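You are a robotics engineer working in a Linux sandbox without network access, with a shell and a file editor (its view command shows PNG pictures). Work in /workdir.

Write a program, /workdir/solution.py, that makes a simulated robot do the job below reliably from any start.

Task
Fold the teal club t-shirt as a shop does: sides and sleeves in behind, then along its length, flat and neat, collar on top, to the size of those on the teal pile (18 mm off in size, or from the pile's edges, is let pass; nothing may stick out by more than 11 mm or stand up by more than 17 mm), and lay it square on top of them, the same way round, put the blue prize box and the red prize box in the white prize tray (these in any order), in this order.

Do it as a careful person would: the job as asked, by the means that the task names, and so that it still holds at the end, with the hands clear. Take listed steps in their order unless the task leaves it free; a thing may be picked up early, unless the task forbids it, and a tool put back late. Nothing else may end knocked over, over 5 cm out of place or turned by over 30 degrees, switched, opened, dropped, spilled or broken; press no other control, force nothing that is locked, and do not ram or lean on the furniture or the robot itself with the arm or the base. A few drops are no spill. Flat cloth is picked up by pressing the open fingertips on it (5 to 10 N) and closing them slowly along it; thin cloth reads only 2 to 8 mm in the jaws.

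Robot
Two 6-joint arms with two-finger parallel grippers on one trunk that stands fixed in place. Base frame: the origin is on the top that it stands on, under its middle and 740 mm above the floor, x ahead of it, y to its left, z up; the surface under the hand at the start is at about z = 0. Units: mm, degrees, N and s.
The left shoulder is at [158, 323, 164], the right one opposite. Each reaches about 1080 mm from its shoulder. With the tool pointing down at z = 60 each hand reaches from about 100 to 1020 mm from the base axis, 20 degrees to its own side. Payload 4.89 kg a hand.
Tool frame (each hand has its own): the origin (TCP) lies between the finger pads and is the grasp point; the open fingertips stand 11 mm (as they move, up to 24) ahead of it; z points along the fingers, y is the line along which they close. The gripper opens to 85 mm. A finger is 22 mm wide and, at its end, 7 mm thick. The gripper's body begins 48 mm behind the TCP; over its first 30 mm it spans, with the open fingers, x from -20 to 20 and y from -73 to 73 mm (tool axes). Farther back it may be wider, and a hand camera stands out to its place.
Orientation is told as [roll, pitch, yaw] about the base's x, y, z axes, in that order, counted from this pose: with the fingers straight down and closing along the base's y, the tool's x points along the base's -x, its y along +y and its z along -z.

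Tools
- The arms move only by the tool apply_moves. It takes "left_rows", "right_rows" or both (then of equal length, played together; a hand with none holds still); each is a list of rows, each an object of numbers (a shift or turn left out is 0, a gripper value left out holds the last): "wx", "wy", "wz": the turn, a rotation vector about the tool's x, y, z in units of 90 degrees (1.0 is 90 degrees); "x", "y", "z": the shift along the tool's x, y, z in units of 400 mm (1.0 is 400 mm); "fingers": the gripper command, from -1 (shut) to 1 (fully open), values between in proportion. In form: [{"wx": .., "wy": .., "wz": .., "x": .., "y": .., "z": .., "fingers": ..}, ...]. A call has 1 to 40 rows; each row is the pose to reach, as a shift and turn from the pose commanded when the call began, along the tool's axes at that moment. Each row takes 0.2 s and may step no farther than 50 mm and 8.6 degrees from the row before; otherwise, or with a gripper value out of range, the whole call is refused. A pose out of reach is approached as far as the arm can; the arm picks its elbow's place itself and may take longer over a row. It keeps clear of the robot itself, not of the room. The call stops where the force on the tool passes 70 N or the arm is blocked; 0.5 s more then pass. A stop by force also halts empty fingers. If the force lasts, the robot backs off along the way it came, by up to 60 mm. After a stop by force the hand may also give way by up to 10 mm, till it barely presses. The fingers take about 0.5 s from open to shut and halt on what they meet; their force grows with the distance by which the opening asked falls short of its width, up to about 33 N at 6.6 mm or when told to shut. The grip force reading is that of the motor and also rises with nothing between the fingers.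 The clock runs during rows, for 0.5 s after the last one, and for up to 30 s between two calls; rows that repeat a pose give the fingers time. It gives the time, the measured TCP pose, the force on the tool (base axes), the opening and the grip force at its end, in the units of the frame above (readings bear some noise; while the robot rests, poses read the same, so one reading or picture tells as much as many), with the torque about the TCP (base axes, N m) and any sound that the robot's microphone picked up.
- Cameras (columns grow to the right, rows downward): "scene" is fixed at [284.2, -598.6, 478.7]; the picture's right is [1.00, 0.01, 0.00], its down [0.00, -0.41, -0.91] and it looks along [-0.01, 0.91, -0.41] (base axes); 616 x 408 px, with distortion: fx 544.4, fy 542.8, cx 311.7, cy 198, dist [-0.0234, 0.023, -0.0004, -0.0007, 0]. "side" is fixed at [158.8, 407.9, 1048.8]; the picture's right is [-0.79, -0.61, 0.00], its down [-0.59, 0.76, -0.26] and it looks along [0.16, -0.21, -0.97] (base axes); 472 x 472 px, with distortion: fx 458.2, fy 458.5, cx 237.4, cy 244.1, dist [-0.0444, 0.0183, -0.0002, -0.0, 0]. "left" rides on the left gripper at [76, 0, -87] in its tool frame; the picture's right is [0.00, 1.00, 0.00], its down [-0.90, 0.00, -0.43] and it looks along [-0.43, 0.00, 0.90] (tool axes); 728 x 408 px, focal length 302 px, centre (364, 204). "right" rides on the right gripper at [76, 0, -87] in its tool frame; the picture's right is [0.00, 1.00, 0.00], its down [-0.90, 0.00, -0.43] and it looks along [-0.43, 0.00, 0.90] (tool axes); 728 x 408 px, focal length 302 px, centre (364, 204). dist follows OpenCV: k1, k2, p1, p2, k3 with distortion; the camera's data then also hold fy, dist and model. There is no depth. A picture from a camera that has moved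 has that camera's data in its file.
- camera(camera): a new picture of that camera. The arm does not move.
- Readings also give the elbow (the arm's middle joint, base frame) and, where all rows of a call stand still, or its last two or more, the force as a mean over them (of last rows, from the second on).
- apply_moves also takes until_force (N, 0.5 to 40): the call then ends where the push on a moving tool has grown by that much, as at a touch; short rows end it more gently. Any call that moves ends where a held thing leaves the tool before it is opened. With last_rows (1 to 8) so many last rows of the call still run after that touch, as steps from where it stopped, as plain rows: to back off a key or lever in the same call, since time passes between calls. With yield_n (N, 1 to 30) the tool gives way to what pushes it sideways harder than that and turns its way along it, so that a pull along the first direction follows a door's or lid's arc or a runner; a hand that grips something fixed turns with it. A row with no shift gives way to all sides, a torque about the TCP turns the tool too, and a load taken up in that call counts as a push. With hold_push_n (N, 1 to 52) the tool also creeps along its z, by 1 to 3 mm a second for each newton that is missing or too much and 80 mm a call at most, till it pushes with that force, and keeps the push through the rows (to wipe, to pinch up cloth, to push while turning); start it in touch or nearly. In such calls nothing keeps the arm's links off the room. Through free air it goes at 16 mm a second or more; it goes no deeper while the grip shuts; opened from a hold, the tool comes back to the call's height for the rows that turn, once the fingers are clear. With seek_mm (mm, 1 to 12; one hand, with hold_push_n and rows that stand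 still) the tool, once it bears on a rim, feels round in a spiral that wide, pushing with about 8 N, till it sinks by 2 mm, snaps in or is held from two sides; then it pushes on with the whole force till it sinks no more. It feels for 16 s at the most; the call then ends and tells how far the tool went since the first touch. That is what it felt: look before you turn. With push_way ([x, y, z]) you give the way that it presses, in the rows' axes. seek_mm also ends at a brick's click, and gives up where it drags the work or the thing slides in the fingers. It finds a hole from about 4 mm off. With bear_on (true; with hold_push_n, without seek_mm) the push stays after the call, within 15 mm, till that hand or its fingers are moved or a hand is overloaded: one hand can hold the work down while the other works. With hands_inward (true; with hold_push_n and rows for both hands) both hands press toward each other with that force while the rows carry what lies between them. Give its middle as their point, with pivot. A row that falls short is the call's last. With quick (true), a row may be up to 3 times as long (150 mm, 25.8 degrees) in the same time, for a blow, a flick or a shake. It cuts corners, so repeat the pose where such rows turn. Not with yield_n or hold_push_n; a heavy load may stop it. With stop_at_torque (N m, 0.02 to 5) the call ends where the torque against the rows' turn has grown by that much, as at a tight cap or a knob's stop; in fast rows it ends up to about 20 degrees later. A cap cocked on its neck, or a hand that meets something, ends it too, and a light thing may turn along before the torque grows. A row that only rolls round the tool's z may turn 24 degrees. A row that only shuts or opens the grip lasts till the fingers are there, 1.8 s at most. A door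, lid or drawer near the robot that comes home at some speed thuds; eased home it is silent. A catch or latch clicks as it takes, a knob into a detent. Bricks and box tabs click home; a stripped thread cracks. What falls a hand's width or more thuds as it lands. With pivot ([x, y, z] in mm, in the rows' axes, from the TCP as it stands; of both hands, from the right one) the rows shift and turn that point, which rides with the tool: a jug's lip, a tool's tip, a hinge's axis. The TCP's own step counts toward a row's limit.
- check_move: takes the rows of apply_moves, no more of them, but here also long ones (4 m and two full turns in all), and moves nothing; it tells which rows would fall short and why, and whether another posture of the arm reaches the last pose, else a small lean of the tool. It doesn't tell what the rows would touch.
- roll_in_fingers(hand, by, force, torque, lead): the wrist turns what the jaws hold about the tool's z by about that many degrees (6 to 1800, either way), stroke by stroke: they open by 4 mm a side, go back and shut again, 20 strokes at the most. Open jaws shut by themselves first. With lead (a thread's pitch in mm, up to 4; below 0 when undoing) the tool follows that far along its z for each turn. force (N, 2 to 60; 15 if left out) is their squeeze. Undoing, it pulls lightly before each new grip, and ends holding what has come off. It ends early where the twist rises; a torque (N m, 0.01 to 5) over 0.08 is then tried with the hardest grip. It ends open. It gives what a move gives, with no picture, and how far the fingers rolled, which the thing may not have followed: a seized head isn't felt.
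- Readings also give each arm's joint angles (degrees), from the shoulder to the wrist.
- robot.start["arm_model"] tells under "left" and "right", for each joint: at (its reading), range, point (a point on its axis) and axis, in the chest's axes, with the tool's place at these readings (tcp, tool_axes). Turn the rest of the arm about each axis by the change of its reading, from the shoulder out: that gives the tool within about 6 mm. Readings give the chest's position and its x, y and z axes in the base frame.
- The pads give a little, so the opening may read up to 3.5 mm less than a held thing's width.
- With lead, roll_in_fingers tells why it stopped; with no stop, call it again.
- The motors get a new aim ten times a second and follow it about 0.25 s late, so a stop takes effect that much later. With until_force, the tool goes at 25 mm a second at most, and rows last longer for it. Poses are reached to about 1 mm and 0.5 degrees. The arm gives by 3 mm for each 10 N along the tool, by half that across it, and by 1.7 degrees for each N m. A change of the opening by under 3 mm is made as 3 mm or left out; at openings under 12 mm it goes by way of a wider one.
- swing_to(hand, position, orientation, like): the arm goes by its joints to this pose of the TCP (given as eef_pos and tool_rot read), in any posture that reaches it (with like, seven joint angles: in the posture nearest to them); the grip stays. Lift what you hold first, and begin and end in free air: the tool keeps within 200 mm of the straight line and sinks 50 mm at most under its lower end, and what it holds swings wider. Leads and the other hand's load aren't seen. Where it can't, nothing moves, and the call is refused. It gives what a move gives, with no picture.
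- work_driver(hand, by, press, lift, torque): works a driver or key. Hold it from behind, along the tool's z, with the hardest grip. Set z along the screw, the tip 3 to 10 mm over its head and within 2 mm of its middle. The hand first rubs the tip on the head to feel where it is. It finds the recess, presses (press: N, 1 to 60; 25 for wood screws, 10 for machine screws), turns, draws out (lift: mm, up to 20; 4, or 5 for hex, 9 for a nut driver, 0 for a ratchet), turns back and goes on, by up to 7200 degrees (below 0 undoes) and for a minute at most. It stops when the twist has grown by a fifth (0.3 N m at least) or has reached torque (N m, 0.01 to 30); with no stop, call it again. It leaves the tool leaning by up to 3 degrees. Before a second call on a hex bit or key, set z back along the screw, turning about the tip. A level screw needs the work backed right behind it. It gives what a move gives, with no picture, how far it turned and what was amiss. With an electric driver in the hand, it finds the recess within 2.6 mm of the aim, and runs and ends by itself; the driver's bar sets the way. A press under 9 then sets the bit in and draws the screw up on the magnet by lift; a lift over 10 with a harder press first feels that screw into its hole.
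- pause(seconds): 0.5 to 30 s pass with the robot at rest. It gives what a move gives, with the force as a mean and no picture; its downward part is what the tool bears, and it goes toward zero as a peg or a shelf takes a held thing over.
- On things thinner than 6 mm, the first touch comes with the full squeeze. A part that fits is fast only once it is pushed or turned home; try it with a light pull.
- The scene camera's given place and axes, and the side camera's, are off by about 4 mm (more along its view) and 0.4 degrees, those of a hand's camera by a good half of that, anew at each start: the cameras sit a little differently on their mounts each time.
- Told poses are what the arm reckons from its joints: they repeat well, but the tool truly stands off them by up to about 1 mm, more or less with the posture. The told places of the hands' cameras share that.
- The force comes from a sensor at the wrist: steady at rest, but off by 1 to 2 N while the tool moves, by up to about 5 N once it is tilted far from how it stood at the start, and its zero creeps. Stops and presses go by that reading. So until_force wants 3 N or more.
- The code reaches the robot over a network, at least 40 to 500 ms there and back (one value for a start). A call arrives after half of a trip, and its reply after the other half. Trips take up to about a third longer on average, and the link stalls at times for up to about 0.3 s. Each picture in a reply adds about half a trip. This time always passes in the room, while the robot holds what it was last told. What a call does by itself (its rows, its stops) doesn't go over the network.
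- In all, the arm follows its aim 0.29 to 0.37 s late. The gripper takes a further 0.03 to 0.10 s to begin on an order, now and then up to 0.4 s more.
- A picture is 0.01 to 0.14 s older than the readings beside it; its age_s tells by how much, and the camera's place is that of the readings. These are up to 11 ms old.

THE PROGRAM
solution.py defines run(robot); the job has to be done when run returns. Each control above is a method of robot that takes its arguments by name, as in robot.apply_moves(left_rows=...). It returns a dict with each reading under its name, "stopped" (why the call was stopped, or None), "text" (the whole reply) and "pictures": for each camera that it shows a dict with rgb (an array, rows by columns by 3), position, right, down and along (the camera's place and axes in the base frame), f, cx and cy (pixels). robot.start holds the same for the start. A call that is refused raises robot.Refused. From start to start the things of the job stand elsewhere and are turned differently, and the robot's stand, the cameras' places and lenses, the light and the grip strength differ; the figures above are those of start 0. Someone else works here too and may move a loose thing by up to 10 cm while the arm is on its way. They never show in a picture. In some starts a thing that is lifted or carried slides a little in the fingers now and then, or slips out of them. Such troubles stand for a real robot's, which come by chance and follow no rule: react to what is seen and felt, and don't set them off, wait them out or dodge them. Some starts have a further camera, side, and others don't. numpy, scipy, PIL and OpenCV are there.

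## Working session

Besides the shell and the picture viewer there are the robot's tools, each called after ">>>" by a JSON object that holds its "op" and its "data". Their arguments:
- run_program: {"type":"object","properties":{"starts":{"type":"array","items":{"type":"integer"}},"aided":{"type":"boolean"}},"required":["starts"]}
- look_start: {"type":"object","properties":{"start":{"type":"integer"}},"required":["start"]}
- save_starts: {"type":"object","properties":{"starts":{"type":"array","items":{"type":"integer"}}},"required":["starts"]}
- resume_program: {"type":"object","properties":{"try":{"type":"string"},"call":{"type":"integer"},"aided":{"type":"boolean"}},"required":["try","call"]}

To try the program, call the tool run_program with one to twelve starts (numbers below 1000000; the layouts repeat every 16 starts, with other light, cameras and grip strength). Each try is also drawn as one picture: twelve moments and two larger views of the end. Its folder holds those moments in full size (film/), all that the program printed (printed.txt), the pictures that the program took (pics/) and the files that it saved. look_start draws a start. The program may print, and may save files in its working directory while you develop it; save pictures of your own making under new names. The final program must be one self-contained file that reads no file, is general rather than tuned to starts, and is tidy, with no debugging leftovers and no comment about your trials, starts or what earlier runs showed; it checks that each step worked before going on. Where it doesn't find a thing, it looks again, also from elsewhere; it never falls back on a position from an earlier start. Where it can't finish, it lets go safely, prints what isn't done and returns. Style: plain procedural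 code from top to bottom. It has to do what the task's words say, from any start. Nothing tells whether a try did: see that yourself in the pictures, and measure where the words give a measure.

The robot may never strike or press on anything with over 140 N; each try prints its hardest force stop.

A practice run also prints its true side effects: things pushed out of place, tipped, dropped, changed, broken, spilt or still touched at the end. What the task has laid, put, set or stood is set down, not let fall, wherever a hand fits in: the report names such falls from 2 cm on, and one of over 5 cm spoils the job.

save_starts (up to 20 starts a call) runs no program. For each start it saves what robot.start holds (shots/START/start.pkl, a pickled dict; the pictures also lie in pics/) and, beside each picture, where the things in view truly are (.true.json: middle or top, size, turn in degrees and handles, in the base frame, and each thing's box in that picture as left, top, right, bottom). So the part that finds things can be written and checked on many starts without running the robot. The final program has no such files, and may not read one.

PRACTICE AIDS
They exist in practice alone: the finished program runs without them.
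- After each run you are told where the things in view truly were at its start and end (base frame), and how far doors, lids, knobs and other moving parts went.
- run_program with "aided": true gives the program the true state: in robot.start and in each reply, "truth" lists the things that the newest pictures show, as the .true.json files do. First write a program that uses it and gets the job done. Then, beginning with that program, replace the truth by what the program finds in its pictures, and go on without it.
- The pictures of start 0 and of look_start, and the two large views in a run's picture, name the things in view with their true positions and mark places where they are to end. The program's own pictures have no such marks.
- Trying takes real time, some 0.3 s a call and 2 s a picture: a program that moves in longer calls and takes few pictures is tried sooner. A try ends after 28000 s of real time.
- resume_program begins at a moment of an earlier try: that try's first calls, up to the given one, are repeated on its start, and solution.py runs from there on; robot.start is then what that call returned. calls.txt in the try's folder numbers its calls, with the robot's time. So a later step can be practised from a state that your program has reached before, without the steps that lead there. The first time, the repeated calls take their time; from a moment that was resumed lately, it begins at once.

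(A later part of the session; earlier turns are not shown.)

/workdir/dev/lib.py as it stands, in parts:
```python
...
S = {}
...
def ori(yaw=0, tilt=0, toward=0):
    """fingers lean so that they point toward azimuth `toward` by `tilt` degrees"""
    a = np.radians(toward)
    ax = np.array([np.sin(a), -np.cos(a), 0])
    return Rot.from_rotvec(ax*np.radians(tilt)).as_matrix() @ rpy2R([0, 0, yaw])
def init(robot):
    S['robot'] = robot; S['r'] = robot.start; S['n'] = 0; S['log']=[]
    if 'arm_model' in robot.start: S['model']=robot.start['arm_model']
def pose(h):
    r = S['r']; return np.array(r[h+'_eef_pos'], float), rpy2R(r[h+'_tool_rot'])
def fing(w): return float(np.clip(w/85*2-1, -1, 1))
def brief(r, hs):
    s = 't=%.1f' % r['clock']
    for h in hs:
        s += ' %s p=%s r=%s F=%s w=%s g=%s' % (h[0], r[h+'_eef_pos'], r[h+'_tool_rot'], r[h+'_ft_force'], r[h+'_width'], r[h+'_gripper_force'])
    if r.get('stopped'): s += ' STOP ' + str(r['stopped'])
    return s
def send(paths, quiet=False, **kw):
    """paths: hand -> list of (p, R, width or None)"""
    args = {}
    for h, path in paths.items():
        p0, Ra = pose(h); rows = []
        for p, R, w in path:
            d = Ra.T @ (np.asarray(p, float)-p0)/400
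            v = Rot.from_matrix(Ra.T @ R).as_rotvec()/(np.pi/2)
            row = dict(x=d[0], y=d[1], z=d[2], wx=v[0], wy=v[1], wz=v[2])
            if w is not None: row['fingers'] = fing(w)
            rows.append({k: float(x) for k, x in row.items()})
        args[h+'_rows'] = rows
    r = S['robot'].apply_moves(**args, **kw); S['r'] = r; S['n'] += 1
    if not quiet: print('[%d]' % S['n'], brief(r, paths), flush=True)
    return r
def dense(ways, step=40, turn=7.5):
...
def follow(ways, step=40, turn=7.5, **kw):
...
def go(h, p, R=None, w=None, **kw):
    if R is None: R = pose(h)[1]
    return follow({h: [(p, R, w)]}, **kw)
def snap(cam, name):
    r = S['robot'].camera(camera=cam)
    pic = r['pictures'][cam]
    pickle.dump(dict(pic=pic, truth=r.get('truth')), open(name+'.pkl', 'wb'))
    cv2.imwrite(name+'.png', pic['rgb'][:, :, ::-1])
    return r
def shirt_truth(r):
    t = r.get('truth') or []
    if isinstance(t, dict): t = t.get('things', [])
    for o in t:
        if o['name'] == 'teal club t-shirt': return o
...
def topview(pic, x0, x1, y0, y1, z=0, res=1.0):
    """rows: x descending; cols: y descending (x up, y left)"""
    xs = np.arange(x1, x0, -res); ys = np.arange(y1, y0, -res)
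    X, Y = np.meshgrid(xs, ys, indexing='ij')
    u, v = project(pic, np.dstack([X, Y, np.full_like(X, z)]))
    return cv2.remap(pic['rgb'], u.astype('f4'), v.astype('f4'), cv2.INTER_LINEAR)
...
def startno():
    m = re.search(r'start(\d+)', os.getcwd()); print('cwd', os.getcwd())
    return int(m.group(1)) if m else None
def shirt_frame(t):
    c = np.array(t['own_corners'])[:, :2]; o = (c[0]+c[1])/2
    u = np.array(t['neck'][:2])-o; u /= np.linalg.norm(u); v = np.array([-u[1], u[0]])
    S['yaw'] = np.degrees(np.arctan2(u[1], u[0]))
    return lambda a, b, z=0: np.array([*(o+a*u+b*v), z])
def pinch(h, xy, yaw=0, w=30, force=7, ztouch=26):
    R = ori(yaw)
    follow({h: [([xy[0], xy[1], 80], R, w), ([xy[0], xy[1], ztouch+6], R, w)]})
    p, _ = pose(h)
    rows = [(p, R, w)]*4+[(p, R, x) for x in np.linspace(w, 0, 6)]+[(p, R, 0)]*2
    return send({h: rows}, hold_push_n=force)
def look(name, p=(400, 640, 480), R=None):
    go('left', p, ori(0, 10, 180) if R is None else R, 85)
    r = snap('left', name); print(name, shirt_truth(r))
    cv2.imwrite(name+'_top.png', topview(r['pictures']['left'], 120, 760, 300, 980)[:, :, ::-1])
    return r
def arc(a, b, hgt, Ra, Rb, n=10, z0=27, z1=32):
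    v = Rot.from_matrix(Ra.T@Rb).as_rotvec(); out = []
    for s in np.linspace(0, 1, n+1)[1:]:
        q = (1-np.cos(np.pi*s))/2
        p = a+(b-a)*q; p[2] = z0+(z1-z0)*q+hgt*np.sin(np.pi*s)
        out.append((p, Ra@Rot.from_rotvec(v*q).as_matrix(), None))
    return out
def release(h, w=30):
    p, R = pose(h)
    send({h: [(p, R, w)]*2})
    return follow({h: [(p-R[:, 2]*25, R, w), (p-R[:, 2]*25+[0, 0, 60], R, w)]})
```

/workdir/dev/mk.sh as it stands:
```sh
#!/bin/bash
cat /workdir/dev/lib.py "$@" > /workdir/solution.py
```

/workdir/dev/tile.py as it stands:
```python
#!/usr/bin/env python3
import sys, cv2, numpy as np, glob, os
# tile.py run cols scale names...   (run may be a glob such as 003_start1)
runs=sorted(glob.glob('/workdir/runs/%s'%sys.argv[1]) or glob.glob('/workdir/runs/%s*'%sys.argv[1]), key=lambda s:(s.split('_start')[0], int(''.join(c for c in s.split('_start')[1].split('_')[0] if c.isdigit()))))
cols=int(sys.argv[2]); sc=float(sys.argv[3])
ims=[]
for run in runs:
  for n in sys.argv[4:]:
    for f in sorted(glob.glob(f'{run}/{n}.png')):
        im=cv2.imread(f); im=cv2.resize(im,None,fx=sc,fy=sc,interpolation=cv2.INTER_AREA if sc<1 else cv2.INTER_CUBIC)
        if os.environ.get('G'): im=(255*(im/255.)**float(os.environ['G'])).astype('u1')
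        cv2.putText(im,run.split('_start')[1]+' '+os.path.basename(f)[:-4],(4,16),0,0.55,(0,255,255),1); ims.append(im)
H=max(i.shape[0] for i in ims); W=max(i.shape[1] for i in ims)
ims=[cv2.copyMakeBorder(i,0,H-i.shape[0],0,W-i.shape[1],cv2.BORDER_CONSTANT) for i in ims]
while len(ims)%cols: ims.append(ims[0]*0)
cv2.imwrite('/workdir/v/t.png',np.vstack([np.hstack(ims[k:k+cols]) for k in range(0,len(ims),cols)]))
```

View /workdir/v/t.png

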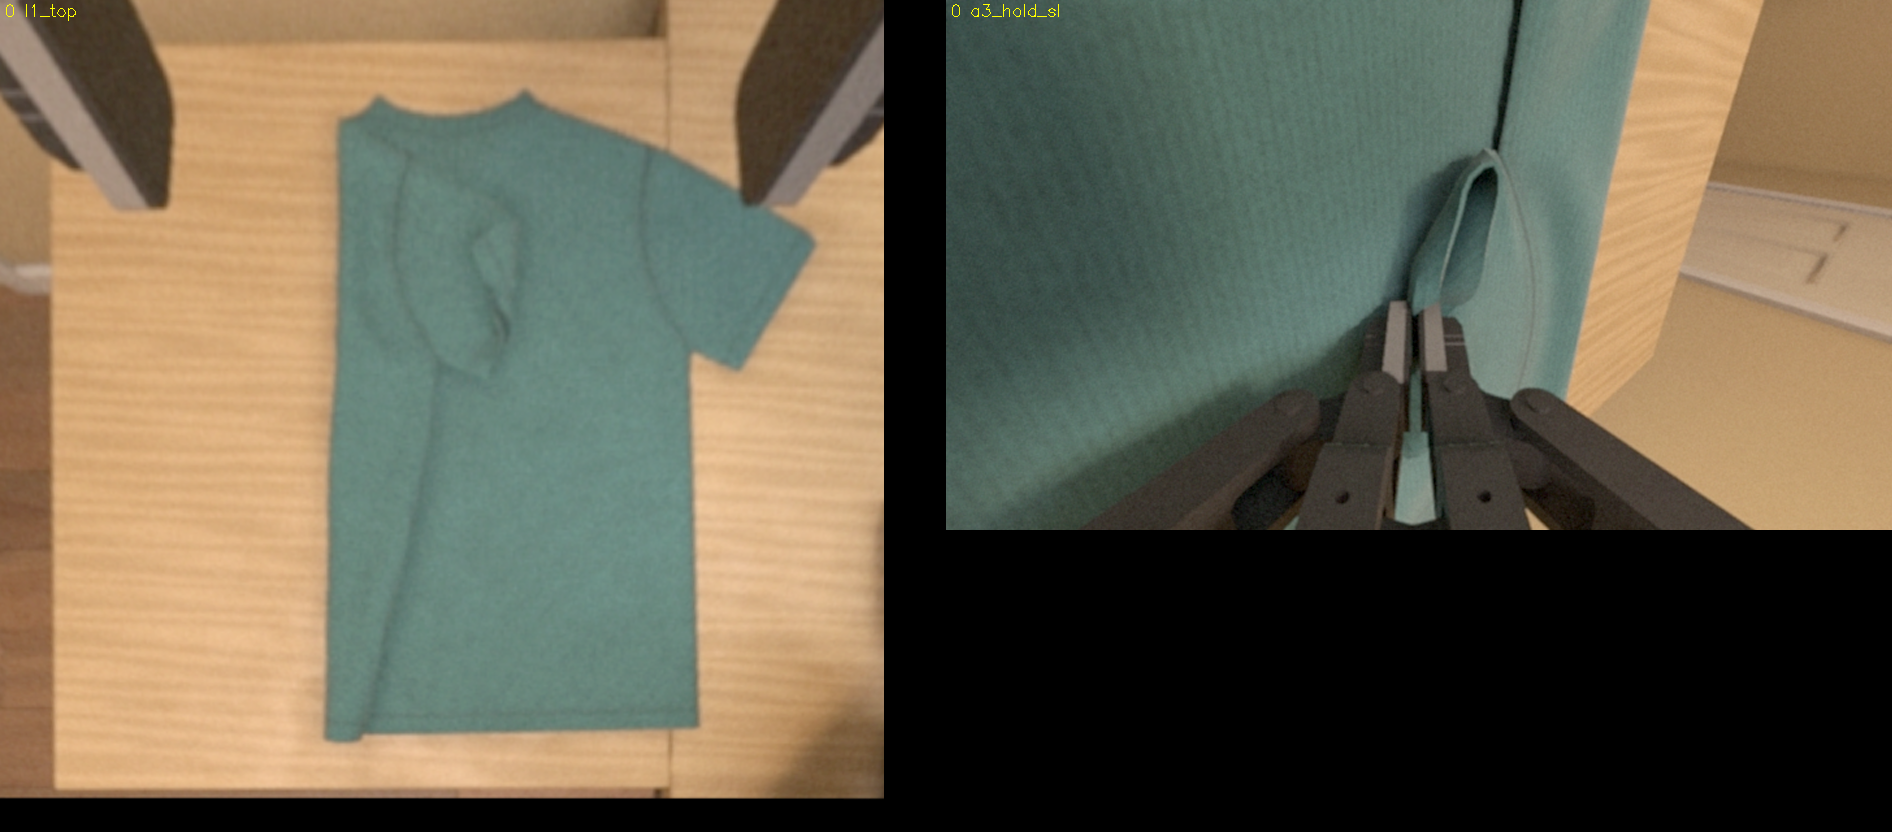

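```bash
cd /workdir/dev; cat > kin.py <<'EOF'
import numpy as np, pickle
from scipy.spatial.transform import Rotation as Rot
from scipy.optimize import least_squares
st=pickle.load(open('/workdir/shots/0/start.pkl','rb')); M=st['arm_model']; CH=np.array([0,0,164.])
def fk(h,q,pts=False):
    m=M[h]; R=np.eye(3); t=np.zeros(3); out=[]
    for i in range(7):
        a=np.array(m['axis'][i],float); p=np.array(m['point'][i],float)
        out.append(R@p+t+CH)
        if np.linalg.norm(a)<0.5: continue
        Ri=Rot.from_rotvec(a/np.linalg.norm(a)*np.radians(q[i]-m['at'][i])).as_matrix()
        t=t+R@(p-Ri@p); R=R@Ri
    P=R@np.array(m['tcp'])+t+CH; A=R@np.array(m['tool_axes']).T
    return (P,A,out) if pts else (P,A)
def ik(h,p,R,q0=None):
    m=M[h]; q0=np.array(m['at'] if q0 is None else q0,float); idx=[0,1,3,4,5,6]
    def f(x):
        q=q0.copy(); q[idx]=x; P,A=fk(h,q)
        return np.r_[P-p, 300*Rot.from_matrix(A@R.T).as_rotvec()]
    s=least_squares(f,q0[idx]); q=q0.copy(); q[idx]=s.x
    ok=all(m['range'][i][0]<=q[i]<=m['range'][i][1] for i in idx) and s.cost<1
    return q,ok
EOF
cat > m1.py <<'EOF'
from lib import *
import json
st=pickle.load(open('/workdir/shots/0/start.pkl','rb'))
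pic=st['pictures']['left']
a=topview(pic,120,760,300,980,z=2)
pic2=pickle.load(open('/workdir/runs/002_start0/shirt1.pkl','rb'))['pic']
b=topview(pic2,120,760,300,980,z=2)
for im in (a,b):
    for x,y in [(189,443),(189,807),(576,900),(576,350),(673,625)]:
        cv2.drawMarker(im,(980-y,760-x),(255,0,0),cv2.MARKER_CROSS,8)
    g=im.astype(int); m=((g[...,1]-g[...,0])>10).astype('u1')
    c=max(cv2.findContours(m,cv2.RETR_EXTERNAL,cv2.CHAIN_APPROX_NONE)[0],key=cv2.contourArea)
    print([(760-p[0][1]-189,980-p[0][0]-625) for p in cv2.approxPolyDP(c,4,True).tolist()])
cv2.imwrite('/workdir/v/t.png',np.hstack([a,b])[:,:,::-1])
EOF
python3 m1.py
```

```text
[(384, -278), (443, -179), (478, -87), (494, -60), (478, -12), (482, 30), (493, 53), (480, 71), (442, 166), (385, 261), (373, 270), (283, 214), (297, 179), (293, 174), (117, 172), (117, -183), (296, -184), (285, -223), (372, -278)]
[(425, -209), (493, -57), (482, -37), (477, -1), (492, 53), (423, 197), (383, 184), (314, 191), (302, 226), (282, 213), (295, 181), (291, 173), (5, 170), (8, -183), (293, -183), (298, -188), (285, -223), (306, -236), (311, -211), (321, -204), (381, -197)]
```

View /workdir/v/t.png

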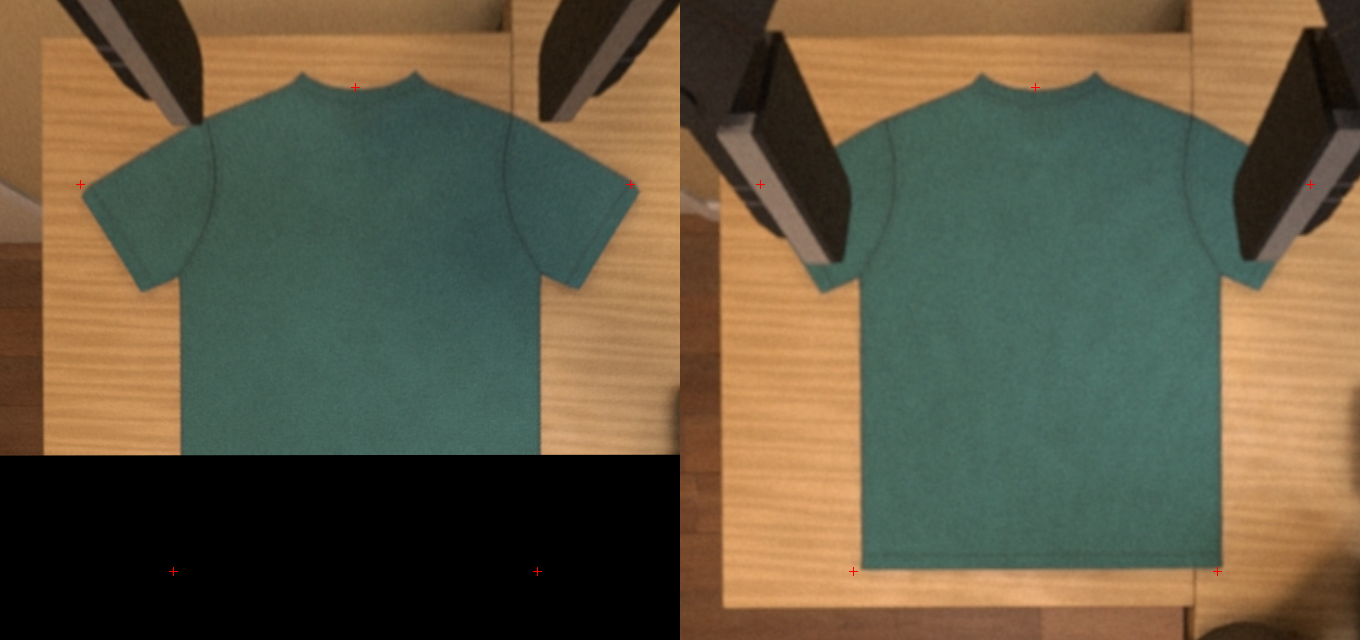

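```bash
cd /workdir/dev; python3 - <<'EOF'
s=open('lib.py').read()
s=s.replace("    if not quiet: print('[%d]' % S['n'], brief(r, paths), flush=True)\n","    log('[%d]' % S['n'], brief(r, paths), extra(r))\n")
s=s.replace("def fing(w)","""def log(*a):
    with open('log.txt', 'a') as f: print(*a, file=f)
def extra(r):
    return ' | '.join(l for l in r['text'].split('\\n') if not l.startswith(('clock','left_','right_','chest','left joints','right joints','stopped')))
def fing(w)""")
s=s.replace("; print('cwd', os.getcwd())","")
s=s.replace("r = snap('left', name); print(name, shirt_truth(r))","S['robot'].pause(seconds=0.5); S['n']+=1; r = snap('left', name); log(name, shirt_truth(r))")
s=s.replace("    r = S['robot'].camera(camera=cam)\n","    r = S['robot'].camera(camera=cam); S['n']+=1\n")
s=s.replace("def look(name, p=(400, 640, 480), R=None):","def look(name, p=(450, 640, 480), R=None):")
open('lib.py','w').write(s)
EOF
cat > e3.py <<'EOF'
def run(robot):
    init(robot); k=startno()//16; t0=time.time()
    P=shirt_frame(shirt_truth(robot.start)); Y=S['yaw']
    #      along inset yaw  w  d  tilt hgt endyaw extra
    V=[(0.5, 9, 30, 22, 25, 50, 95, -30, 0),
       (0.15,9, 30, 22, 10, 50, 80, -30, 0),
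       (0.15,9, 30, 22, 30, 50, 80, -30, 0),
       (0.3, 9, 30, 22, 20, 50, 65, -30, 0),
       (0.3, 9, -60, 26, 20, 50, 85, -120, 0),
       (0.3, 9, 30, 16, 20, 50, 85, -30, 0),
       (0.3, 9, 30, 22, 40, 50, 110, -30, 0),
       (0.3, 9, 30, 22, 20, 20, 85, -30, 0),
       ][k]
    al,inset,yaw,w,d,tilt,hgt,yaw2,ex=V; s=1
    q=np.array([281,219])+al*np.array([101,59])-inset*np.array([-0.5,0.866])
    a=P(q[0],s*q[1]); b=P(q[0]+d,s*(215-q[1]-ex))
    pinch('left',a,Y+s*yaw,w)
    snap('left','pinch')
    follow({'left':arc(a,b,hgt,ori(Y+s*yaw),ori(Y+s*yaw2,tilt,Y+s*90),14,z1=28)},step=25)
    snap('left','hold')
    release('left',24)
    look('l1')
    print('real',time.time()-t0)
EOF
./mk.sh e3.py
```

```text
(no output)
```

>>> {"op": "run_program", "data": {"starts": [0,16,32,48,64,80,96,112], "aided": true}}

```text
start 0: the program ran to its end; ended at 23 s after 10 calls; force stops 0; side effects: none; picture: runs/004_start0/film.png
truly, at the start (base frame, mm): teal club t-shirt middle [449.0, 625.0, 2.0], its own corners (two of the hem, then the upper outer ends) [[189.0, 443.0, 2.0], [189.0, 807.0, 3.0], [576.0, 900.0, 3.0], [576.0, 350.0, 3.0]], the middle of its top edge [673.0, 625.0, 2.0], 100% lying open; blue prize box middle [432.0, 4.0, 20.0], turned -105.0 degrees; prize tray top [310.0, 220.0, 4.0], turned -90.0 degrees; red prize box middle [351.0, 26.0, 20.0], turned -105.0 degrees; prize board middle [391.0, 15.0, 4.0], turned -105.0 degrees; white prize tray middle [310.0, 220.0, 18.0], turned -90.0 degrees; folded club t-shirt middle [84.0, 201.0, 31.0], turned -93.0 degrees; folded club t-shirt middle [93.0, 201.0, 10.0], turned -96.0 degrees
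truly, at the end (base frame, mm): teal club t-shirt middle [451.0, 598.0, 4.0], its own corners (two of the hem, then the upper outer ends) [[191.0, 444.0, 2.0], [236.0, 797.0, 2.0], [588.0, 581.0, 13.0], [578.0, 354.0, 2.0]], the middle of its top edge [670.0, 626.0, 2.0], 84% lying open; blue prize box middle [432.0, 4.0, 20.0], turned -105.0 degrees; prize tray top [310.0, 220.0, 4.0], turned -90.0 degrees; red prize box middle [351.0, 26.0, 20.0], turned -105.0 degrees; prize board middle [391.0, 15.0, 4.0], turned -105.0 degrees; white prize tray middle [310.0, 220.0, 18.0], turned -90.0 degrees; folded club t-shirt middle [84.0, 201.0, 31.0], turned -93.0 degrees; folded club t-shirt middle [93.0, 201.0, 10.0], turned -96.0 degrees
real 231.60913681983948

start 16: the program ran to its end; ended at 24 s after 10 calls; force stops 0; side effects: none; picture: runs/004_start16/film.png
truly, at the start (base frame, mm): teal club t-shirt middle [449.0, 625.0, 2.0], its own corners (two of the hem, then the upper outer ends) [[189.0, 443.0, 2.0], [189.0, 807.0, 3.0], [576.0, 900.0, 3.0], [576.0, 350.0, 3.0]], the middle of its top edge [673.0, 625.0, 2.0], 100% lying open; blue prize box middle [432.0, 4.0, 20.0], turned -105.0 degrees; prize tray top [310.0, 220.0, 4.0], turned -90.0 degrees; red prize box middle [351.0, 26.0, 20.0], turned -105.0 degrees; prize board middle [391.0, 15.0, 4.0], turned -105.0 degrees; white prize tray middle [310.0, 220.0, 18.0], turned -90.0 degrees
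truly, at the end (base frame, mm): teal club t-shirt middle [446.0, 602.0, 5.0], its own corners (two of the hem, then the upper outer ends) [[193.0, 443.0, 2.0], [187.0, 733.0, 7.0], [529.0, 672.0, 47.0], [578.0, 359.0, 2.0]], the middle of its top edge [669.0, 635.0, 2.0], 81% lying open; blue prize box middle [432.0, 4.0, 20.0], turned -105.0 degrees; prize tray top [310.0, 220.0, 4.0], turned -90.0 degrees; red prize box middle [351.0, 26.0, 20.0], turned -105.0 degrees; prize board middle [391.0, 15.0, 4.0], turned -105.0 degrees; white prize tray middle [310.0, 220.0, 18.0], turned -90.0 degrees
real 236.92038130760193

start 32: the program ran to its end; ended at 25 s after 10 calls; force stops 0; side effects: none; picture: runs/004_start32/film.png
truly, at the start (base frame, mm): teal club t-shirt middle [449.0, 625.0, 2.0], its own corners (two of the hem, then the upper outer ends) [[189.0, 443.0, 2.0], [189.0, 807.0, 3.0], [576.0, 900.0, 3.0], [576.0, 350.0, 3.0]], the middle of its top edge [673.0, 625.0, 2.0], 100% lying open; blue prize box middle [432.0, 4.0, 20.0], turned -105.0 degrees; prize tray top [310.0, 220.0, 4.0], turned -90.0 degrees; red prize box middle [351.0, 26.0, 20.0], turned -105.0 degrees; prize board middle [391.0, 15.0, 4.0], turned -105.0 degrees; white prize tray middle [310.0, 220.0, 18.0], turned -90.0 degrees
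truly, at the end (base frame, mm): teal club t-shirt middle [449.0, 602.0, 5.0], its own corners (two of the hem, then the upper outer ends) [[193.0, 443.0, 2.0], [236.0, 794.0, 2.0], [527.0, 678.0, 40.0], [578.0, 358.0, 2.0]], the middle of its top edge [669.0, 634.0, 2.0], 81% lying open; blue prize box middle [432.0, 4.0, 20.0], turned -105.0 degrees; prize tray top [310.0, 220.0, 4.0], turned -90.0 degrees; red prize box middle [351.0, 26.0, 20.0], turned -105.0 degrees; prize board middle [391.0, 15.0, 4.0], turned -105.0 degrees; white prize tray middle [310.0, 220.0, 18.0], turned -90.0 degrees
real 230.6550920009613

start 48: the program ran to its end; ended at 27 s after 10 calls; force stops 0; side effects: none; picture: runs/004_start48/film.png
truly, at the start (base frame, mm): teal club t-shirt middle [449.0, 625.0, 2.0], its own corners (two of the hem, then the upper outer ends) [[189.0, 443.0, 2.0], [189.0, 807.0, 3.0], [576.0, 900.0, 3.0], [576.0, 350.0, 3.0]], the middle of its top edge [673.0, 625.0, 2.0], 100% lying open; blue prize box middle [432.0, 4.0, 20.0], turned -105.0 degrees; prize tray top [310.0, 220.0, 4.0], turned -90.0 degrees; red prize box middle [351.0, 26.0, 20.0], turned -105.0 degrees; prize board middle [391.0, 15.0, 4.0], turned -105.0 degrees; white prize tray middle [310.0, 220.0, 18.0], turned -90.0 degrees
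truly, at the end (base frame, mm): teal club t-shirt middle [449.0, 600.0, 5.0], its own corners (two of the hem, then the upper outer ends) [[193.0, 443.0, 2.0], [197.0, 721.0, 11.0], [596.0, 626.0, 9.0], [579.0, 359.0, 2.0]], the middle of its top edge [669.0, 633.0, 2.0], 79% lying open; blue prize box middle [432.0, 4.0, 20.0], turned -105.0 degrees; prize tray top [310.0, 220.0, 4.0], turned -90.0 degrees; red prize box middle [351.0, 26.0, 20.0], turned -105.0 degrees; prize board middle [391.0, 15.0, 4.0], turned -105.0 degrees; white prize tray middle [310.0, 220.0, 18.0], turned -90.0 degrees
real 256.6964876651764

start 64: the program ran to its end; ended at 26 s after 10 calls; force stops 0; side effects: none; picture: runs/004_start64/film.png
truly, at the start (base frame, mm): teal club t-shirt middle [449.0, 625.0, 2.0], its own corners (two of the hem, then the upper outer ends) [[189.0, 443.0, 2.0], [189.0, 807.0, 3.0], [576.0, 900.0, 3.0], [576.0, 350.0, 3.0]], the middle of its top edge [673.0, 625.0, 2.0], 100% lying open; blue prize box middle [432.0, 4.0, 20.0], turned -105.0 degrees; prize tray top [310.0, 220.0, 4.0], turned -90.0 degrees; red prize box middle [351.0, 26.0, 20.0], turned -105.0 degrees; prize board middle [391.0, 15.0, 4.0], turned -105.0 degrees; white prize tray middle [310.0, 220.0, 18.0], turned -90.0 degrees
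truly, at the end (base frame, mm): teal club t-shirt middle [452.0, 595.0, 5.0], its own corners (two of the hem, then the upper outer ends) [[193.0, 452.0, 2.0], [217.0, 720.0, 8.0], [482.0, 673.0, 21.0], [576.0, 355.0, 2.0]], the middle of its top edge [674.0, 626.0, 2.0], 76% lying open; blue prize box middle [432.0, 4.0, 20.0], turned -105.0 degrees; prize tray top [310.0, 220.0, 4.0], turned -90.0 degrees; red prize box middle [351.0, 26.0, 20.0], turned -105.0 degrees; prize board middle [391.0, 15.0, 4.0], turned -105.0 degrees; white prize tray middle [310.0, 220.0, 18.0], turned -90.0 degrees
real 260.70203828811646

start 80: the program ran to its end; ended at 27 s after 10 calls; force stops 0; side effects: none; picture: runs/004_start80/film.png
truly, at the start (base frame, mm): teal club t-shirt middle [449.0, 625.0, 2.0], its own corners (two of the hem, then the upper outer ends) [[189.0, 443.0, 2.0], [189.0, 807.0, 3.0], [576.0, 900.0, 3.0], [576.0, 350.0, 3.0]], the middle of its top edge [673.0, 625.0, 2.0], 100% lying open; blue prize box middle [432.0, 4.0, 20.0], turned -105.0 degrees; prize tray top [310.0, 220.0, 4.0], turned -90.0 degrees; red prize box middle [351.0, 26.0, 20.0], turned -105.0 degrees; prize board middle [391.0, 15.0, 4.0], turned -105.0 degrees; white prize tray middle [310.0, 220.0, 18.0], turned -90.0 degrees
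truly, at the end (base frame, mm): teal club t-shirt middle [448.0, 599.0, 5.0], its own corners (two of the hem, then the upper outer ends) [[191.0, 443.0, 2.0], [197.0, 715.0, 6.0], [588.0, 651.0, 20.0], [579.0, 356.0, 2.0]], the middle of its top edge [668.0, 631.0, 2.0], 80% lying open; blue prize box middle [432.0, 4.0, 20.0], turned -105.0 degrees; prize tray top [310.0, 220.0, 4.0], turned -90.0 degrees; red prize box middle [351.0, 26.0, 20.0], turned -105.0 degrees; prize board middle [391.0, 15.0, 4.0], turned -105.0 degrees; white prize tray middle [310.0, 220.0, 18.0], turned -90.0 degrees
real 237.46172881126404

start 96: the program ran to its end; ended at 27 s after 10 calls; force stops 0; side effects: none; picture: runs/004_start96/film.png
truly, at the start (base frame, mm): teal club t-shirt middle [449.0, 625.0, 2.0], its own corners (two of the hem, then the upper outer ends) [[189.0, 443.0, 2.0], [189.0, 807.0, 3.0], [576.0, 900.0, 3.0], [576.0, 350.0, 3.0]], the middle of its top edge [673.0, 625.0, 2.0], 100% lying open; blue prize box middle [432.0, 4.0, 20.0], turned -105.0 degrees; prize tray top [310.0, 220.0, 4.0], turned -90.0 degrees; red prize box middle [351.0, 26.0, 20.0], turned -105.0 degrees; prize board middle [391.0, 15.0, 4.0], turned -105.0 degrees; white prize tray middle [310.0, 220.0, 18.0], turned -90.0 degrees
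truly, at the end (base frame, mm): teal club t-shirt middle [454.0, 601.0, 5.0], its own corners (two of the hem, then the upper outer ends) [[192.0, 445.0, 2.0], [252.0, 801.0, 2.0], [593.0, 637.0, 35.0], [581.0, 359.0, 2.0]], the middle of its top edge [667.0, 635.0, 2.0], 82% lying open; blue prize box middle [432.0, 4.0, 20.0], turned -105.0 degrees; prize tray top [310.0, 220.0, 4.0], turned -90.0 degrees; red prize box middle [351.0, 26.0, 20.0], turned -105.0 degrees; prize board middle [391.0, 15.0, 4.0], turned -105.0 degrees; white prize tray middle [310.0, 220.0, 18.0], turned -90.0 degrees
real 260.4444386959076

start 112: the program ran to its end; ended at 22 s after 10 calls; force stops 0; side effects: none; picture: runs/004_start112/film.png
truly, at the start (base frame, mm): teal club t-shirt middle [449.0, 625.0, 2.0], its own corners (two of the hem, then the upper outer ends) [[189.0, 443.0, 2.0], [189.0, 807.0, 3.0], [576.0, 900.0, 3.0], [576.0, 350.0, 3.0]], the middle of its top edge [673.0, 625.0, 2.0], 100% lying open; blue prize box middle [432.0, 4.0, 20.0], turned -105.0 degrees; prize tray top [310.0, 220.0, 4.0], turned -90.0 degrees; red prize box middle [351.0, 26.0, 20.0], turned -105.0 degrees; prize board middle [391.0, 15.0, 4.0], turned -105.0 degrees; white prize tray middle [310.0, 220.0, 18.0], turned -90.0 degrees
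truly, at the end (base frame, mm): teal club t-shirt middle [450.0, 598.0, 5.0], its own corners (two of the hem, then the upper outer ends) [[193.0, 444.0, 2.0], [239.0, 793.0, 2.0], [573.0, 635.0, 31.0], [579.0, 359.0, 2.0]], the middle of its top edge [668.0, 634.0, 2.0], 81% lying open; blue prize box middle [432.0, 4.0, 20.0], turned -105.0 degrees; prize tray top [310.0, 220.0, 4.0], turned -90.0 degrees; red prize box middle [351.0, 26.0, 20.0], turned -105.0 degrees; prize board middle [391.0, 15.0, 4.0], turned -105.0 degrees; white prize tray middle [310.0, 220.0, 18.0], turned -90.0 degrees
real 235.92487168312073
```

```bash
cd /workdir/dev; G=0.7 ./tile.py 004 4 0.7 'l1_top'; grep -h "^\[[24]\]" ../runs/004*/log.txt | cut -c1-250
```

```text
[2] t=11.1 l p=[525.4, 865.8, 26.5] r=[0.1, -0.1, 30.0] F=[1.3, 0.6, 6.8] w=4.0 g=6.7 
[4] t=16.3 l p=[549.2, 598.8, 26.2] r=[45.9, 22.7, -20.3] F=[-3.9, 1.0, 4.5] w=3.2 g=3.6 
[2] t=7.8 l p=[505.1, 854.1, 26.7] r=[0.0, -0.3, 30.4] F=[-1.1, 0.3, 7.3] w=2.9 g=42.3 
[4] t=13.0 l p=[524.0, 610.6, 28.8] r=[17.7, 9.7, -28.7] F=[0.1, 1.3, 6.4] w=2.3 g=42.7 
[2] t=11.9 l p=[490.4, 845.8, 26.1] r=[0.5, -0.5, 30.0] F=[0.0, -0.5, 6.8] w=4.1 g=10.9 
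[4] t=16.6 l p=[499.0, 619.1, 26.8] r=[45.4, 22.6, -20.6] F=[-0.7, 1.6, 3.5] w=3.5 g=9.0 
[2] t=11.6 l p=[490.5, 845.3, 26.2] r=[-0.2, 0.1, 30.0] F=[-0.9, -1.2, 7.3] w=4.0 g=8.0 
[4] t=16.5 l p=[518.5, 619.6, 26.3] r=[46.2, 22.6, -20.3] F=[-1.9, -0.7, 3.4] w=4.0 g=6.5 
[2] t=10.9 l p=[505.5, 853.9, 26.2] r=[0.0, -0.2, 30.3] F=[-0.3, 0.3, 6.8] w=4.0 g=8.1 
[4] t=15.5 l p=[523.5, 610.3, 26.5] r=[45.7, 22.5, -20.4] F=[0.0, 0.3, 2.4] w=3.6 g=5.7 
[2] t=11.3 l p=[505.2, 854.2, 26.4] r=[0.2, 0.0, -59.9] F=[1.4, -1.2, 6.6] w=4.0 g=8.2 
[4] t=16.3 l p=[523.9, 610.4, 27.7] r=[-30.6, 41.7, -132.0] F=[-1.5, -1.3, 8.8] w=3.5 g=6.7 
[2] t=11.2 l p=[505.2, 854.5, 26.8] r=[0.1, -0.3, 30.0] F=[-1.6, -1.6, 6.9] w=3.2 g=4.6 
[4] t=17.1 l p=[524.5, 610.2, 26.5] r=[45.4, 22.6, -20.4] F=[-1.0, 0.6, 2.4] w=1.5 g=40.5 
[2] t=11.8 l p=[505.2, 854.0, 27.6] r=[0.1, 0.1, 30.4] F=[1.1, -2.1, 7.3] w=3.6 g=17.0 
[4] t=18.2 l p=[543.1, 610.6, 27.7] r=[45.9, 22.5, -20.3] F=[-1.0, 3.8, 1.2] w=2.8 g=14.8 
```

View /workdir/v/t.png

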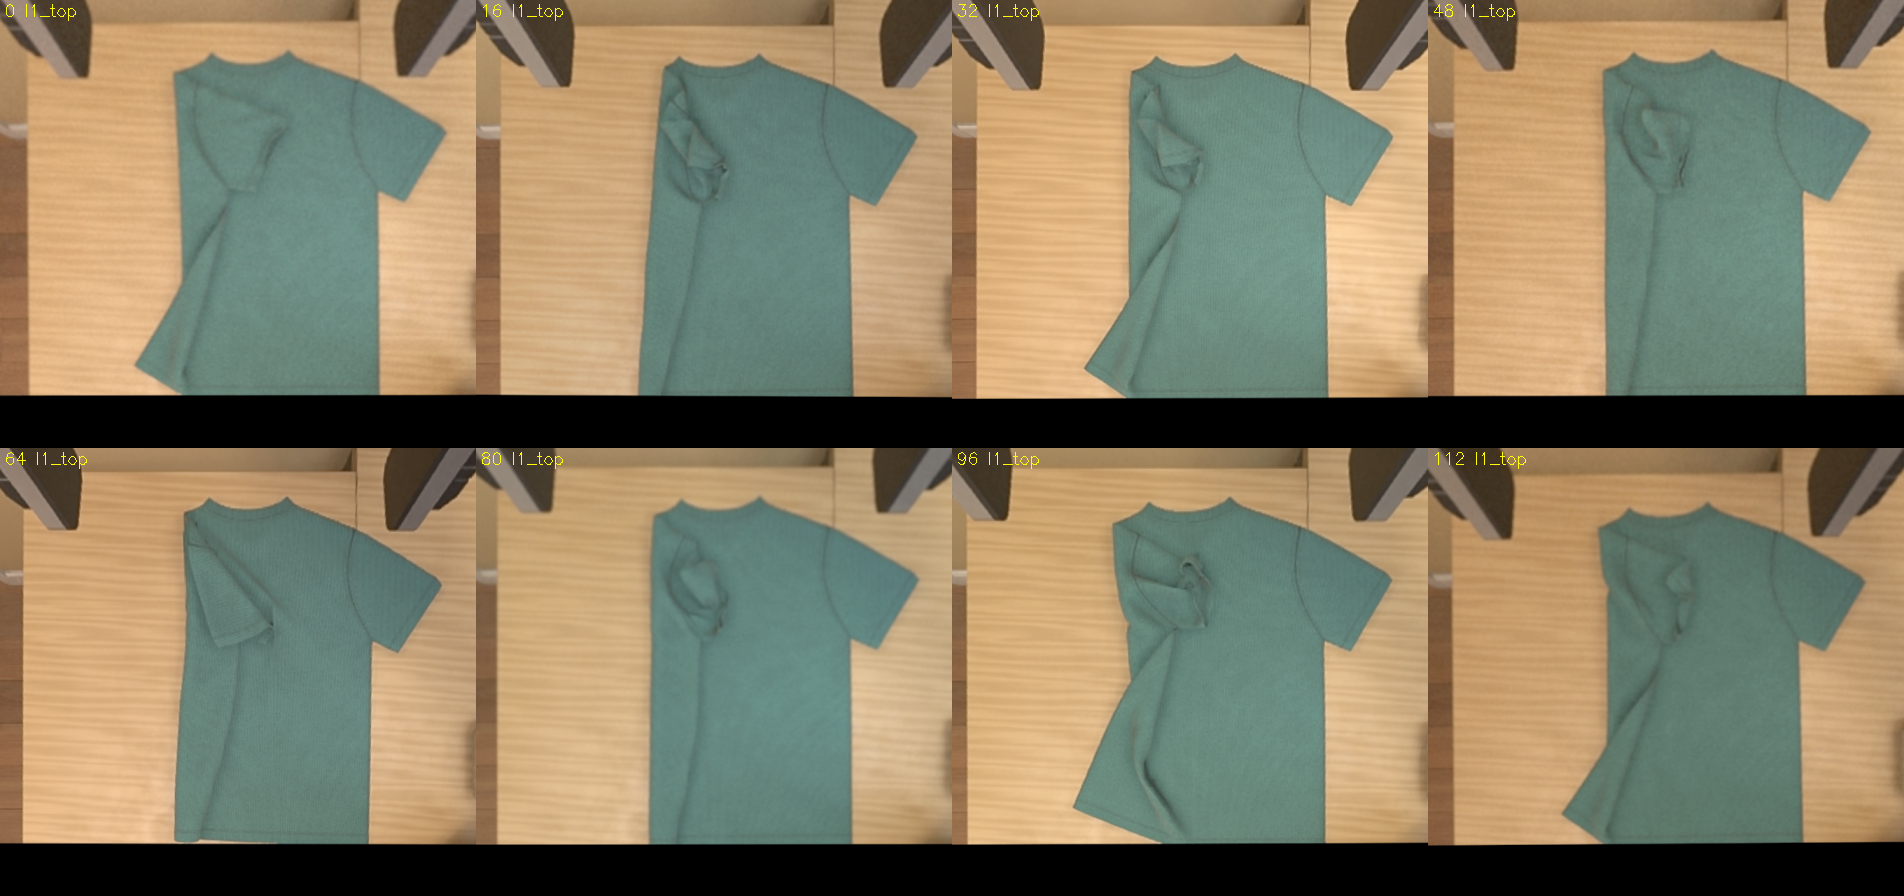

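```bash
cd /workdir/dev; cat > e4.py <<'EOF'
def run(robot):
    init(robot); t0=time.time()
    t=shirt_truth(robot.start); c=np.array(t['centre'])
    def v(h,name,p,R):
        go(h,p,R,85,step=48,turn=8.4); robot.pause(seconds=0.5); snap(h,name)
    v('left','A',[c[0]-20,c[1],560],ori(0,15,180))
    v('left','B',[c[0]+20,c[1],560],ori(180,15,0))
    v('left','C',[c[0]+60,c[1]+120,200],ori(90,0,0))
    go('left',[300,780,350],ori(30),85)
    v('right','P1',[150,190,330],ori(0,25,180))
    v('right','P2',[300,110,330],ori(0,15,180))
    v('right','P3',[380,110,330],ori(180,15,0))
    def chk(h,p,R,name):
        p0,Ra=pose(h); d=Ra.T@(np.array(p)-p0)/400; w=Rot.from_matrix(Ra.T@R).as_rotvec()/(np.pi/2)
        r=robot.check_move(**{h+'_rows':[dict(x=d[0],y=d[1],z=d[2],wx=w[0],wy=w[1],wz=w[2])]})
        log(name,p,r['text'])
    go('right',[500,-200,330],ori(0))
    for p,R,n in [([260,560,27],ori(0),'a'),([290,480,27],ori(0),'b'),([270,440,27],ori(0),'c'),([204,660,27],ori(0,50,90),'d'),([300,660,27],ori(0,50,90),'e'),([260,660,27],ori(0,50,90),'f'),([206,201,300],ori(-90),'g'),([206,201,70],ori(-90),'h')]:
        chk('left',p,R,n)
    print('real',time.time()-t0)
EOF
./mk.sh e4.py
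```

```text
(no output)
```

>>> {"op": "run_program", "data": {"starts": [0,5,7,12], "aided": true}}

```text
start 0: the program crashed; ended at 7 s after 5 calls; force stops 0; side effects: none; picture: runs/005_start0/film.png
truly, at the start (base frame, mm): teal club t-shirt middle [449.0, 625.0, 2.0], its own corners (two of the hem, then the upper outer ends) [[189.0, 443.0, 2.0], [189.0, 807.0, 3.0], [576.0, 900.0, 3.0], [576.0, 350.0, 3.0]], the middle of its top edge [673.0, 625.0, 2.0], 100% lying open; blue prize box middle [432.0, 4.0, 20.0], turned -105.0 degrees; prize tray top [310.0, 220.0, 4.0], turned -90.0 degrees; red prize box middle [351.0, 26.0, 20.0], turned -105.0 degrees; prize board middle [391.0, 15.0, 4.0], turned -105.0 degrees; white prize tray middle [310.0, 220.0, 18.0], turned -90.0 degrees; folded club t-shirt middle [84.0, 201.0, 31.0], turned -93.0 degrees; folded club t-shirt middle [93.0, 201.0, 10.0], turned -96.0 degrees
truly, at the end (base frame, mm): teal club t-shirt middle [449.0, 625.0, 2.0], its own corners (two of the hem, then the upper outer ends) [[189.0, 443.0, 2.0], [189.0, 807.0, 3.0], [576.0, 900.0, 3.0], [576.0, 350.0, 3.0]], the middle of its top edge [673.0, 625.0, 2.0], 100% lying open; blue prize box middle [432.0, 4.0, 20.0], turned -105.0 degrees; prize tray top [310.0, 220.0, 4.0], turned -90.0 degrees; red prize box middle [351.0, 26.0, 20.0], turned -105.0 degrees; prize board middle [391.0, 15.0, 4.0], turned -105.0 degrees; white prize tray middle [310.0, 220.0, 18.0], turned -90.0 degrees; folded club t-shirt middle [84.0, 201.0, 31.0], turned -93.0 degrees; folded club t-shirt middle [93.0, 201.0, 10.0], turned -96.0 degrees
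Traceback (most recent call last):
  File "solution.py", line 136, in run
    v('left','B',[c[0]+20,c[1],560],ori(180,15,0))
    ~^^^^^^^^^^^^^^^^^^^^^^^^^^^^^^^^^^^^^^^^^^^^^
  File "solution.py", line 134, in v
    go(h,p,R,85,step=48,turn=8.4); robot.pause(seconds=0.5); snap(h,name)
    ~~^^^^^^^^^^^^^^^^^^^^^^^^^^^
  File "solution.py", line 73, in go
    return follow({h: [(p, R, w)]}, **kw)
  File "solution.py", line 68, in follow
    r = send({h: rows[h][k:k+m] for h in rows}, **kw); k += m
  File "solution.py", line 40, in send
    r = S['robot'].apply_moves(**args, **kw); S['r'] = r; S['n'] += 1
Refused: row 1 steps farther than a row can; nothing moved

start 5: the program crashed; ended at 7 s after 5 calls; force stops 0; side effects: none; picture: runs/005_start5/film.png
truly, at the start (base frame, mm): teal club t-shirt middle [412.0, 650.0, 2.0], its own corners (two of the hem, then the upper outer ends) [[144.0, 479.0, 2.0], [161.0, 843.0, 3.0], [551.0, 918.0, 3.0], [526.0, 370.0, 3.0]], the middle of its top edge [636.0, 639.0, 2.0], 100% lying open; blue prize box middle [369.0, 58.0, 20.0], turned 28.0 degrees; prize tray top [309.0, 217.0, 4.0], turned -89.0 degrees; red prize box middle [409.0, -16.0, 20.0], turned 28.0 degrees; prize board middle [389.0, 21.0, 4.0], turned 28.0 degrees; white prize tray middle [309.0, 217.0, 18.0], turned -89.0 degrees
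truly, at the end (base frame, mm): teal club t-shirt middle [412.0, 650.0, 2.0], its own corners (two of the hem, then the upper outer ends) [[144.0, 479.0, 2.0], [161.0, 843.0, 3.0], [551.0, 918.0, 3.0], [526.0, 370.0, 3.0]], the middle of its top edge [636.0, 639.0, 2.0], 100% lying open; blue prize box middle [369.0, 58.0, 20.0], turned 28.0 degrees; prize tray top [309.0, 217.0, 4.0], turned -89.0 degrees; red prize box middle [409.0, -16.0, 20.0], turned 28.0 degrees; prize board middle [389.0, 21.0, 4.0], turned 28.0 degrees; white prize tray middle [309.0, 217.0, 18.0], turned -89.0 degrees
Traceback (most recent call last):
  File "solution.py", line 136, in run
    v('left','B',[c[0]+20,c[1],560],ori(180,15,0))
    ~^^^^^^^^^^^^^^^^^^^^^^^^^^^^^^^^^^^^^^^^^^^^^
  File "solution.py", line 134, in v
    go(h,p,R,85,step=48,turn=8.4); robot.pause(seconds=0.5); snap(h,name)
    ~~^^^^^^^^^^^^^^^^^^^^^^^^^^^
  File "solution.py", line 73, in go
    return follow({h: [(p, R, w)]}, **kw)
  File "solution.py", line 68, in follow
    r = send({h: rows[h][k:k+m] for h in rows}, **kw); k += m
  File "solution.py", line 40, in send
    r = S['robot'].apply_moves(**args, **kw); S['r'] = r; S['n'] += 1
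Refused: row 1 steps farther than a row can; nothing moved

start 7: the program crashed; ended at 8 s after 5 calls; force stops 0; side effects: none; picture: runs/005_start7/film.png
truly, at the start (base frame, mm): teal club t-shirt middle [403.0, 659.0, 2.0], its own corners (two of the hem, then the upper outer ends) [[139.0, 483.0, 2.0], [148.0, 847.0, 3.0], [537.0, 930.0, 3.0], [523.0, 381.0, 3.0]], the middle of its top edge [627.0, 653.0, 2.0], 100% lying open; blue prize box middle [344.0, 56.0, 20.0], turned -62.0 degrees; prize tray top [260.0, 220.0, 4.0], turned -90.0 degrees; red prize box middle [270.0, 16.0, 20.0], turned -62.0 degrees; prize board middle [307.0, 36.0, 4.0], turned -62.0 degrees; white prize tray middle [260.0, 220.0, 18.0], turned -90.0 degrees
truly, at the end (base frame, mm): teal club t-shirt middle [403.0, 659.0, 2.0], its own corners (two of the hem, then the upper outer ends) [[139.0, 483.0, 2.0], [148.0, 847.0, 3.0], [537.0, 930.0, 3.0], [523.0, 381.0, 3.0]], the middle of its top edge [627.0, 653.0, 2.0], 100% lying open; blue prize box middle [344.0, 56.0, 20.0], turned -62.0 degrees; prize tray top [260.0, 220.0, 4.0], turned -90.0 degrees; red prize box middle [270.0, 16.0, 20.0], turned -62.0 degrees; prize board middle [307.0, 36.0, 4.0], turned -62.0 degrees; white prize tray middle [260.0, 220.0, 18.0], turned -90.0 degrees
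Traceback (most recent call last):
  File "solution.py", line 136, in run
    v('left','B',[c[0]+20,c[1],560],ori(180,15,0))
    ~^^^^^^^^^^^^^^^^^^^^^^^^^^^^^^^^^^^^^^^^^^^^^
  File "solution.py", line 134, in v
    go(h,p,R,85,step=48,turn=8.4); robot.pause(seconds=0.5); snap(h,name)
    ~~^^^^^^^^^^^^^^^^^^^^^^^^^^^
  File "solution.py", line 73, in go
    return follow({h: [(p, R, w)]}, **kw)
  File "solution.py", line 68, in follow
    r = send({h: rows[h][k:k+m] for h in rows}, **kw); k += m
  File "solution.py", line 40, in send
    r = S['robot'].apply_moves(**args, **kw); S['r'] = r; S['n'] += 1
Refused: row 1 steps farther than a row can; nothing moved

start 12: the program crashed; ended at 8 s after 5 calls; force stops 0; side effects: none; picture: runs/005_start12/film.png
truly, at the start (base frame, mm): teal club t-shirt middle [430.0, 664.0, 2.0], its own corners (two of the hem, then the upper outer ends) [[169.0, 483.0, 2.0], [172.0, 848.0, 3.0], [559.0, 937.0, 3.0], [555.0, 389.0, 3.0]], the middle of its top edge [654.0, 662.0, 2.0], 100% lying open; blue prize box middle [348.0, 63.0, 20.0], turned -17.0 degrees; prize tray top [310.0, 224.0, 4.0], turned -87.0 degrees; red prize box middle [323.0, -17.0, 20.0], turned -17.0 degrees; prize board middle [336.0, 23.0, 4.0], turned -17.0 degrees; white prize tray middle [310.0, 224.0, 18.0], turned -87.0 degrees
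truly, at the end (base frame, mm): teal club t-shirt middle [430.0, 664.0, 2.0], its own corners (two of the hem, then the upper outer ends) [[169.0, 483.0, 2.0], [172.0, 848.0, 3.0], [559.0, 937.0, 3.0], [555.0, 389.0, 3.0]], the middle of its top edge [654.0, 662.0, 2.0], 100% lying open; blue prize box middle [348.0, 63.0, 20.0], turned -17.0 degrees; prize tray top [310.0, 224.0, 4.0], turned -87.0 degrees; red prize box middle [323.0, -17.0, 20.0], turned -17.0 degrees; prize board middle [336.0, 23.0, 4.0], turned -17.0 degrees; white prize tray middle [310.0, 224.0, 18.0], turned -87.0 degrees
Traceback (most recent call last):
  File "solution.py", line 136, in run
    v('left','B',[c[0]+20,c[1],560],ori(180,15,0))
    ~^^^^^^^^^^^^^^^^^^^^^^^^^^^^^^^^^^^^^^^^^^^^^
  File "solution.py", line 134, in v
    go(h,p,R,85,step=48,turn=8.4); robot.pause(seconds=0.5); snap(h,name)
    ~~^^^^^^^^^^^^^^^^^^^^^^^^^^^
  File "solution.py", line 73, in go
    return follow({h: [(p, R, w)]}, **kw)
  File "solution.py", line 68, in follow
    r = send({h: rows[h][k:k+m] for h in rows}, **kw); k += m
  File "solution.py", line 40, in send
    r = S['robot'].apply_moves(**args, **kw); S['r'] = r; S['n'] += 1
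Refused: row 1 steps farther than a row can; nothing moved
```

```bash
cd /workdir/dev; ./tile.py '005_start[07]' 3 0.8 A B C 'P?'; cut -c1-400 ../runs/005_start0/log.txt
```

```text
[1] t=1.9 l p=[428.8, 624.8, 559.4] r=[-0.1, 15.0, -0.1] F=[0.7, -1.4, -0.8] w=85.2 g=0.0 
[3] t=7.2 l p=[459.6, 623.9, 560.6] r=[-0.2, 14.8, -131.7] F=[-1.0, 1.0, 0.0] w=85.2 g=0.1 left hand out of reach, approached as far as the arm can: row 17 (row 17: joint 6 at its end (1 is at the shoulder); short by 1.0 mm and 8.0 degrees)
```

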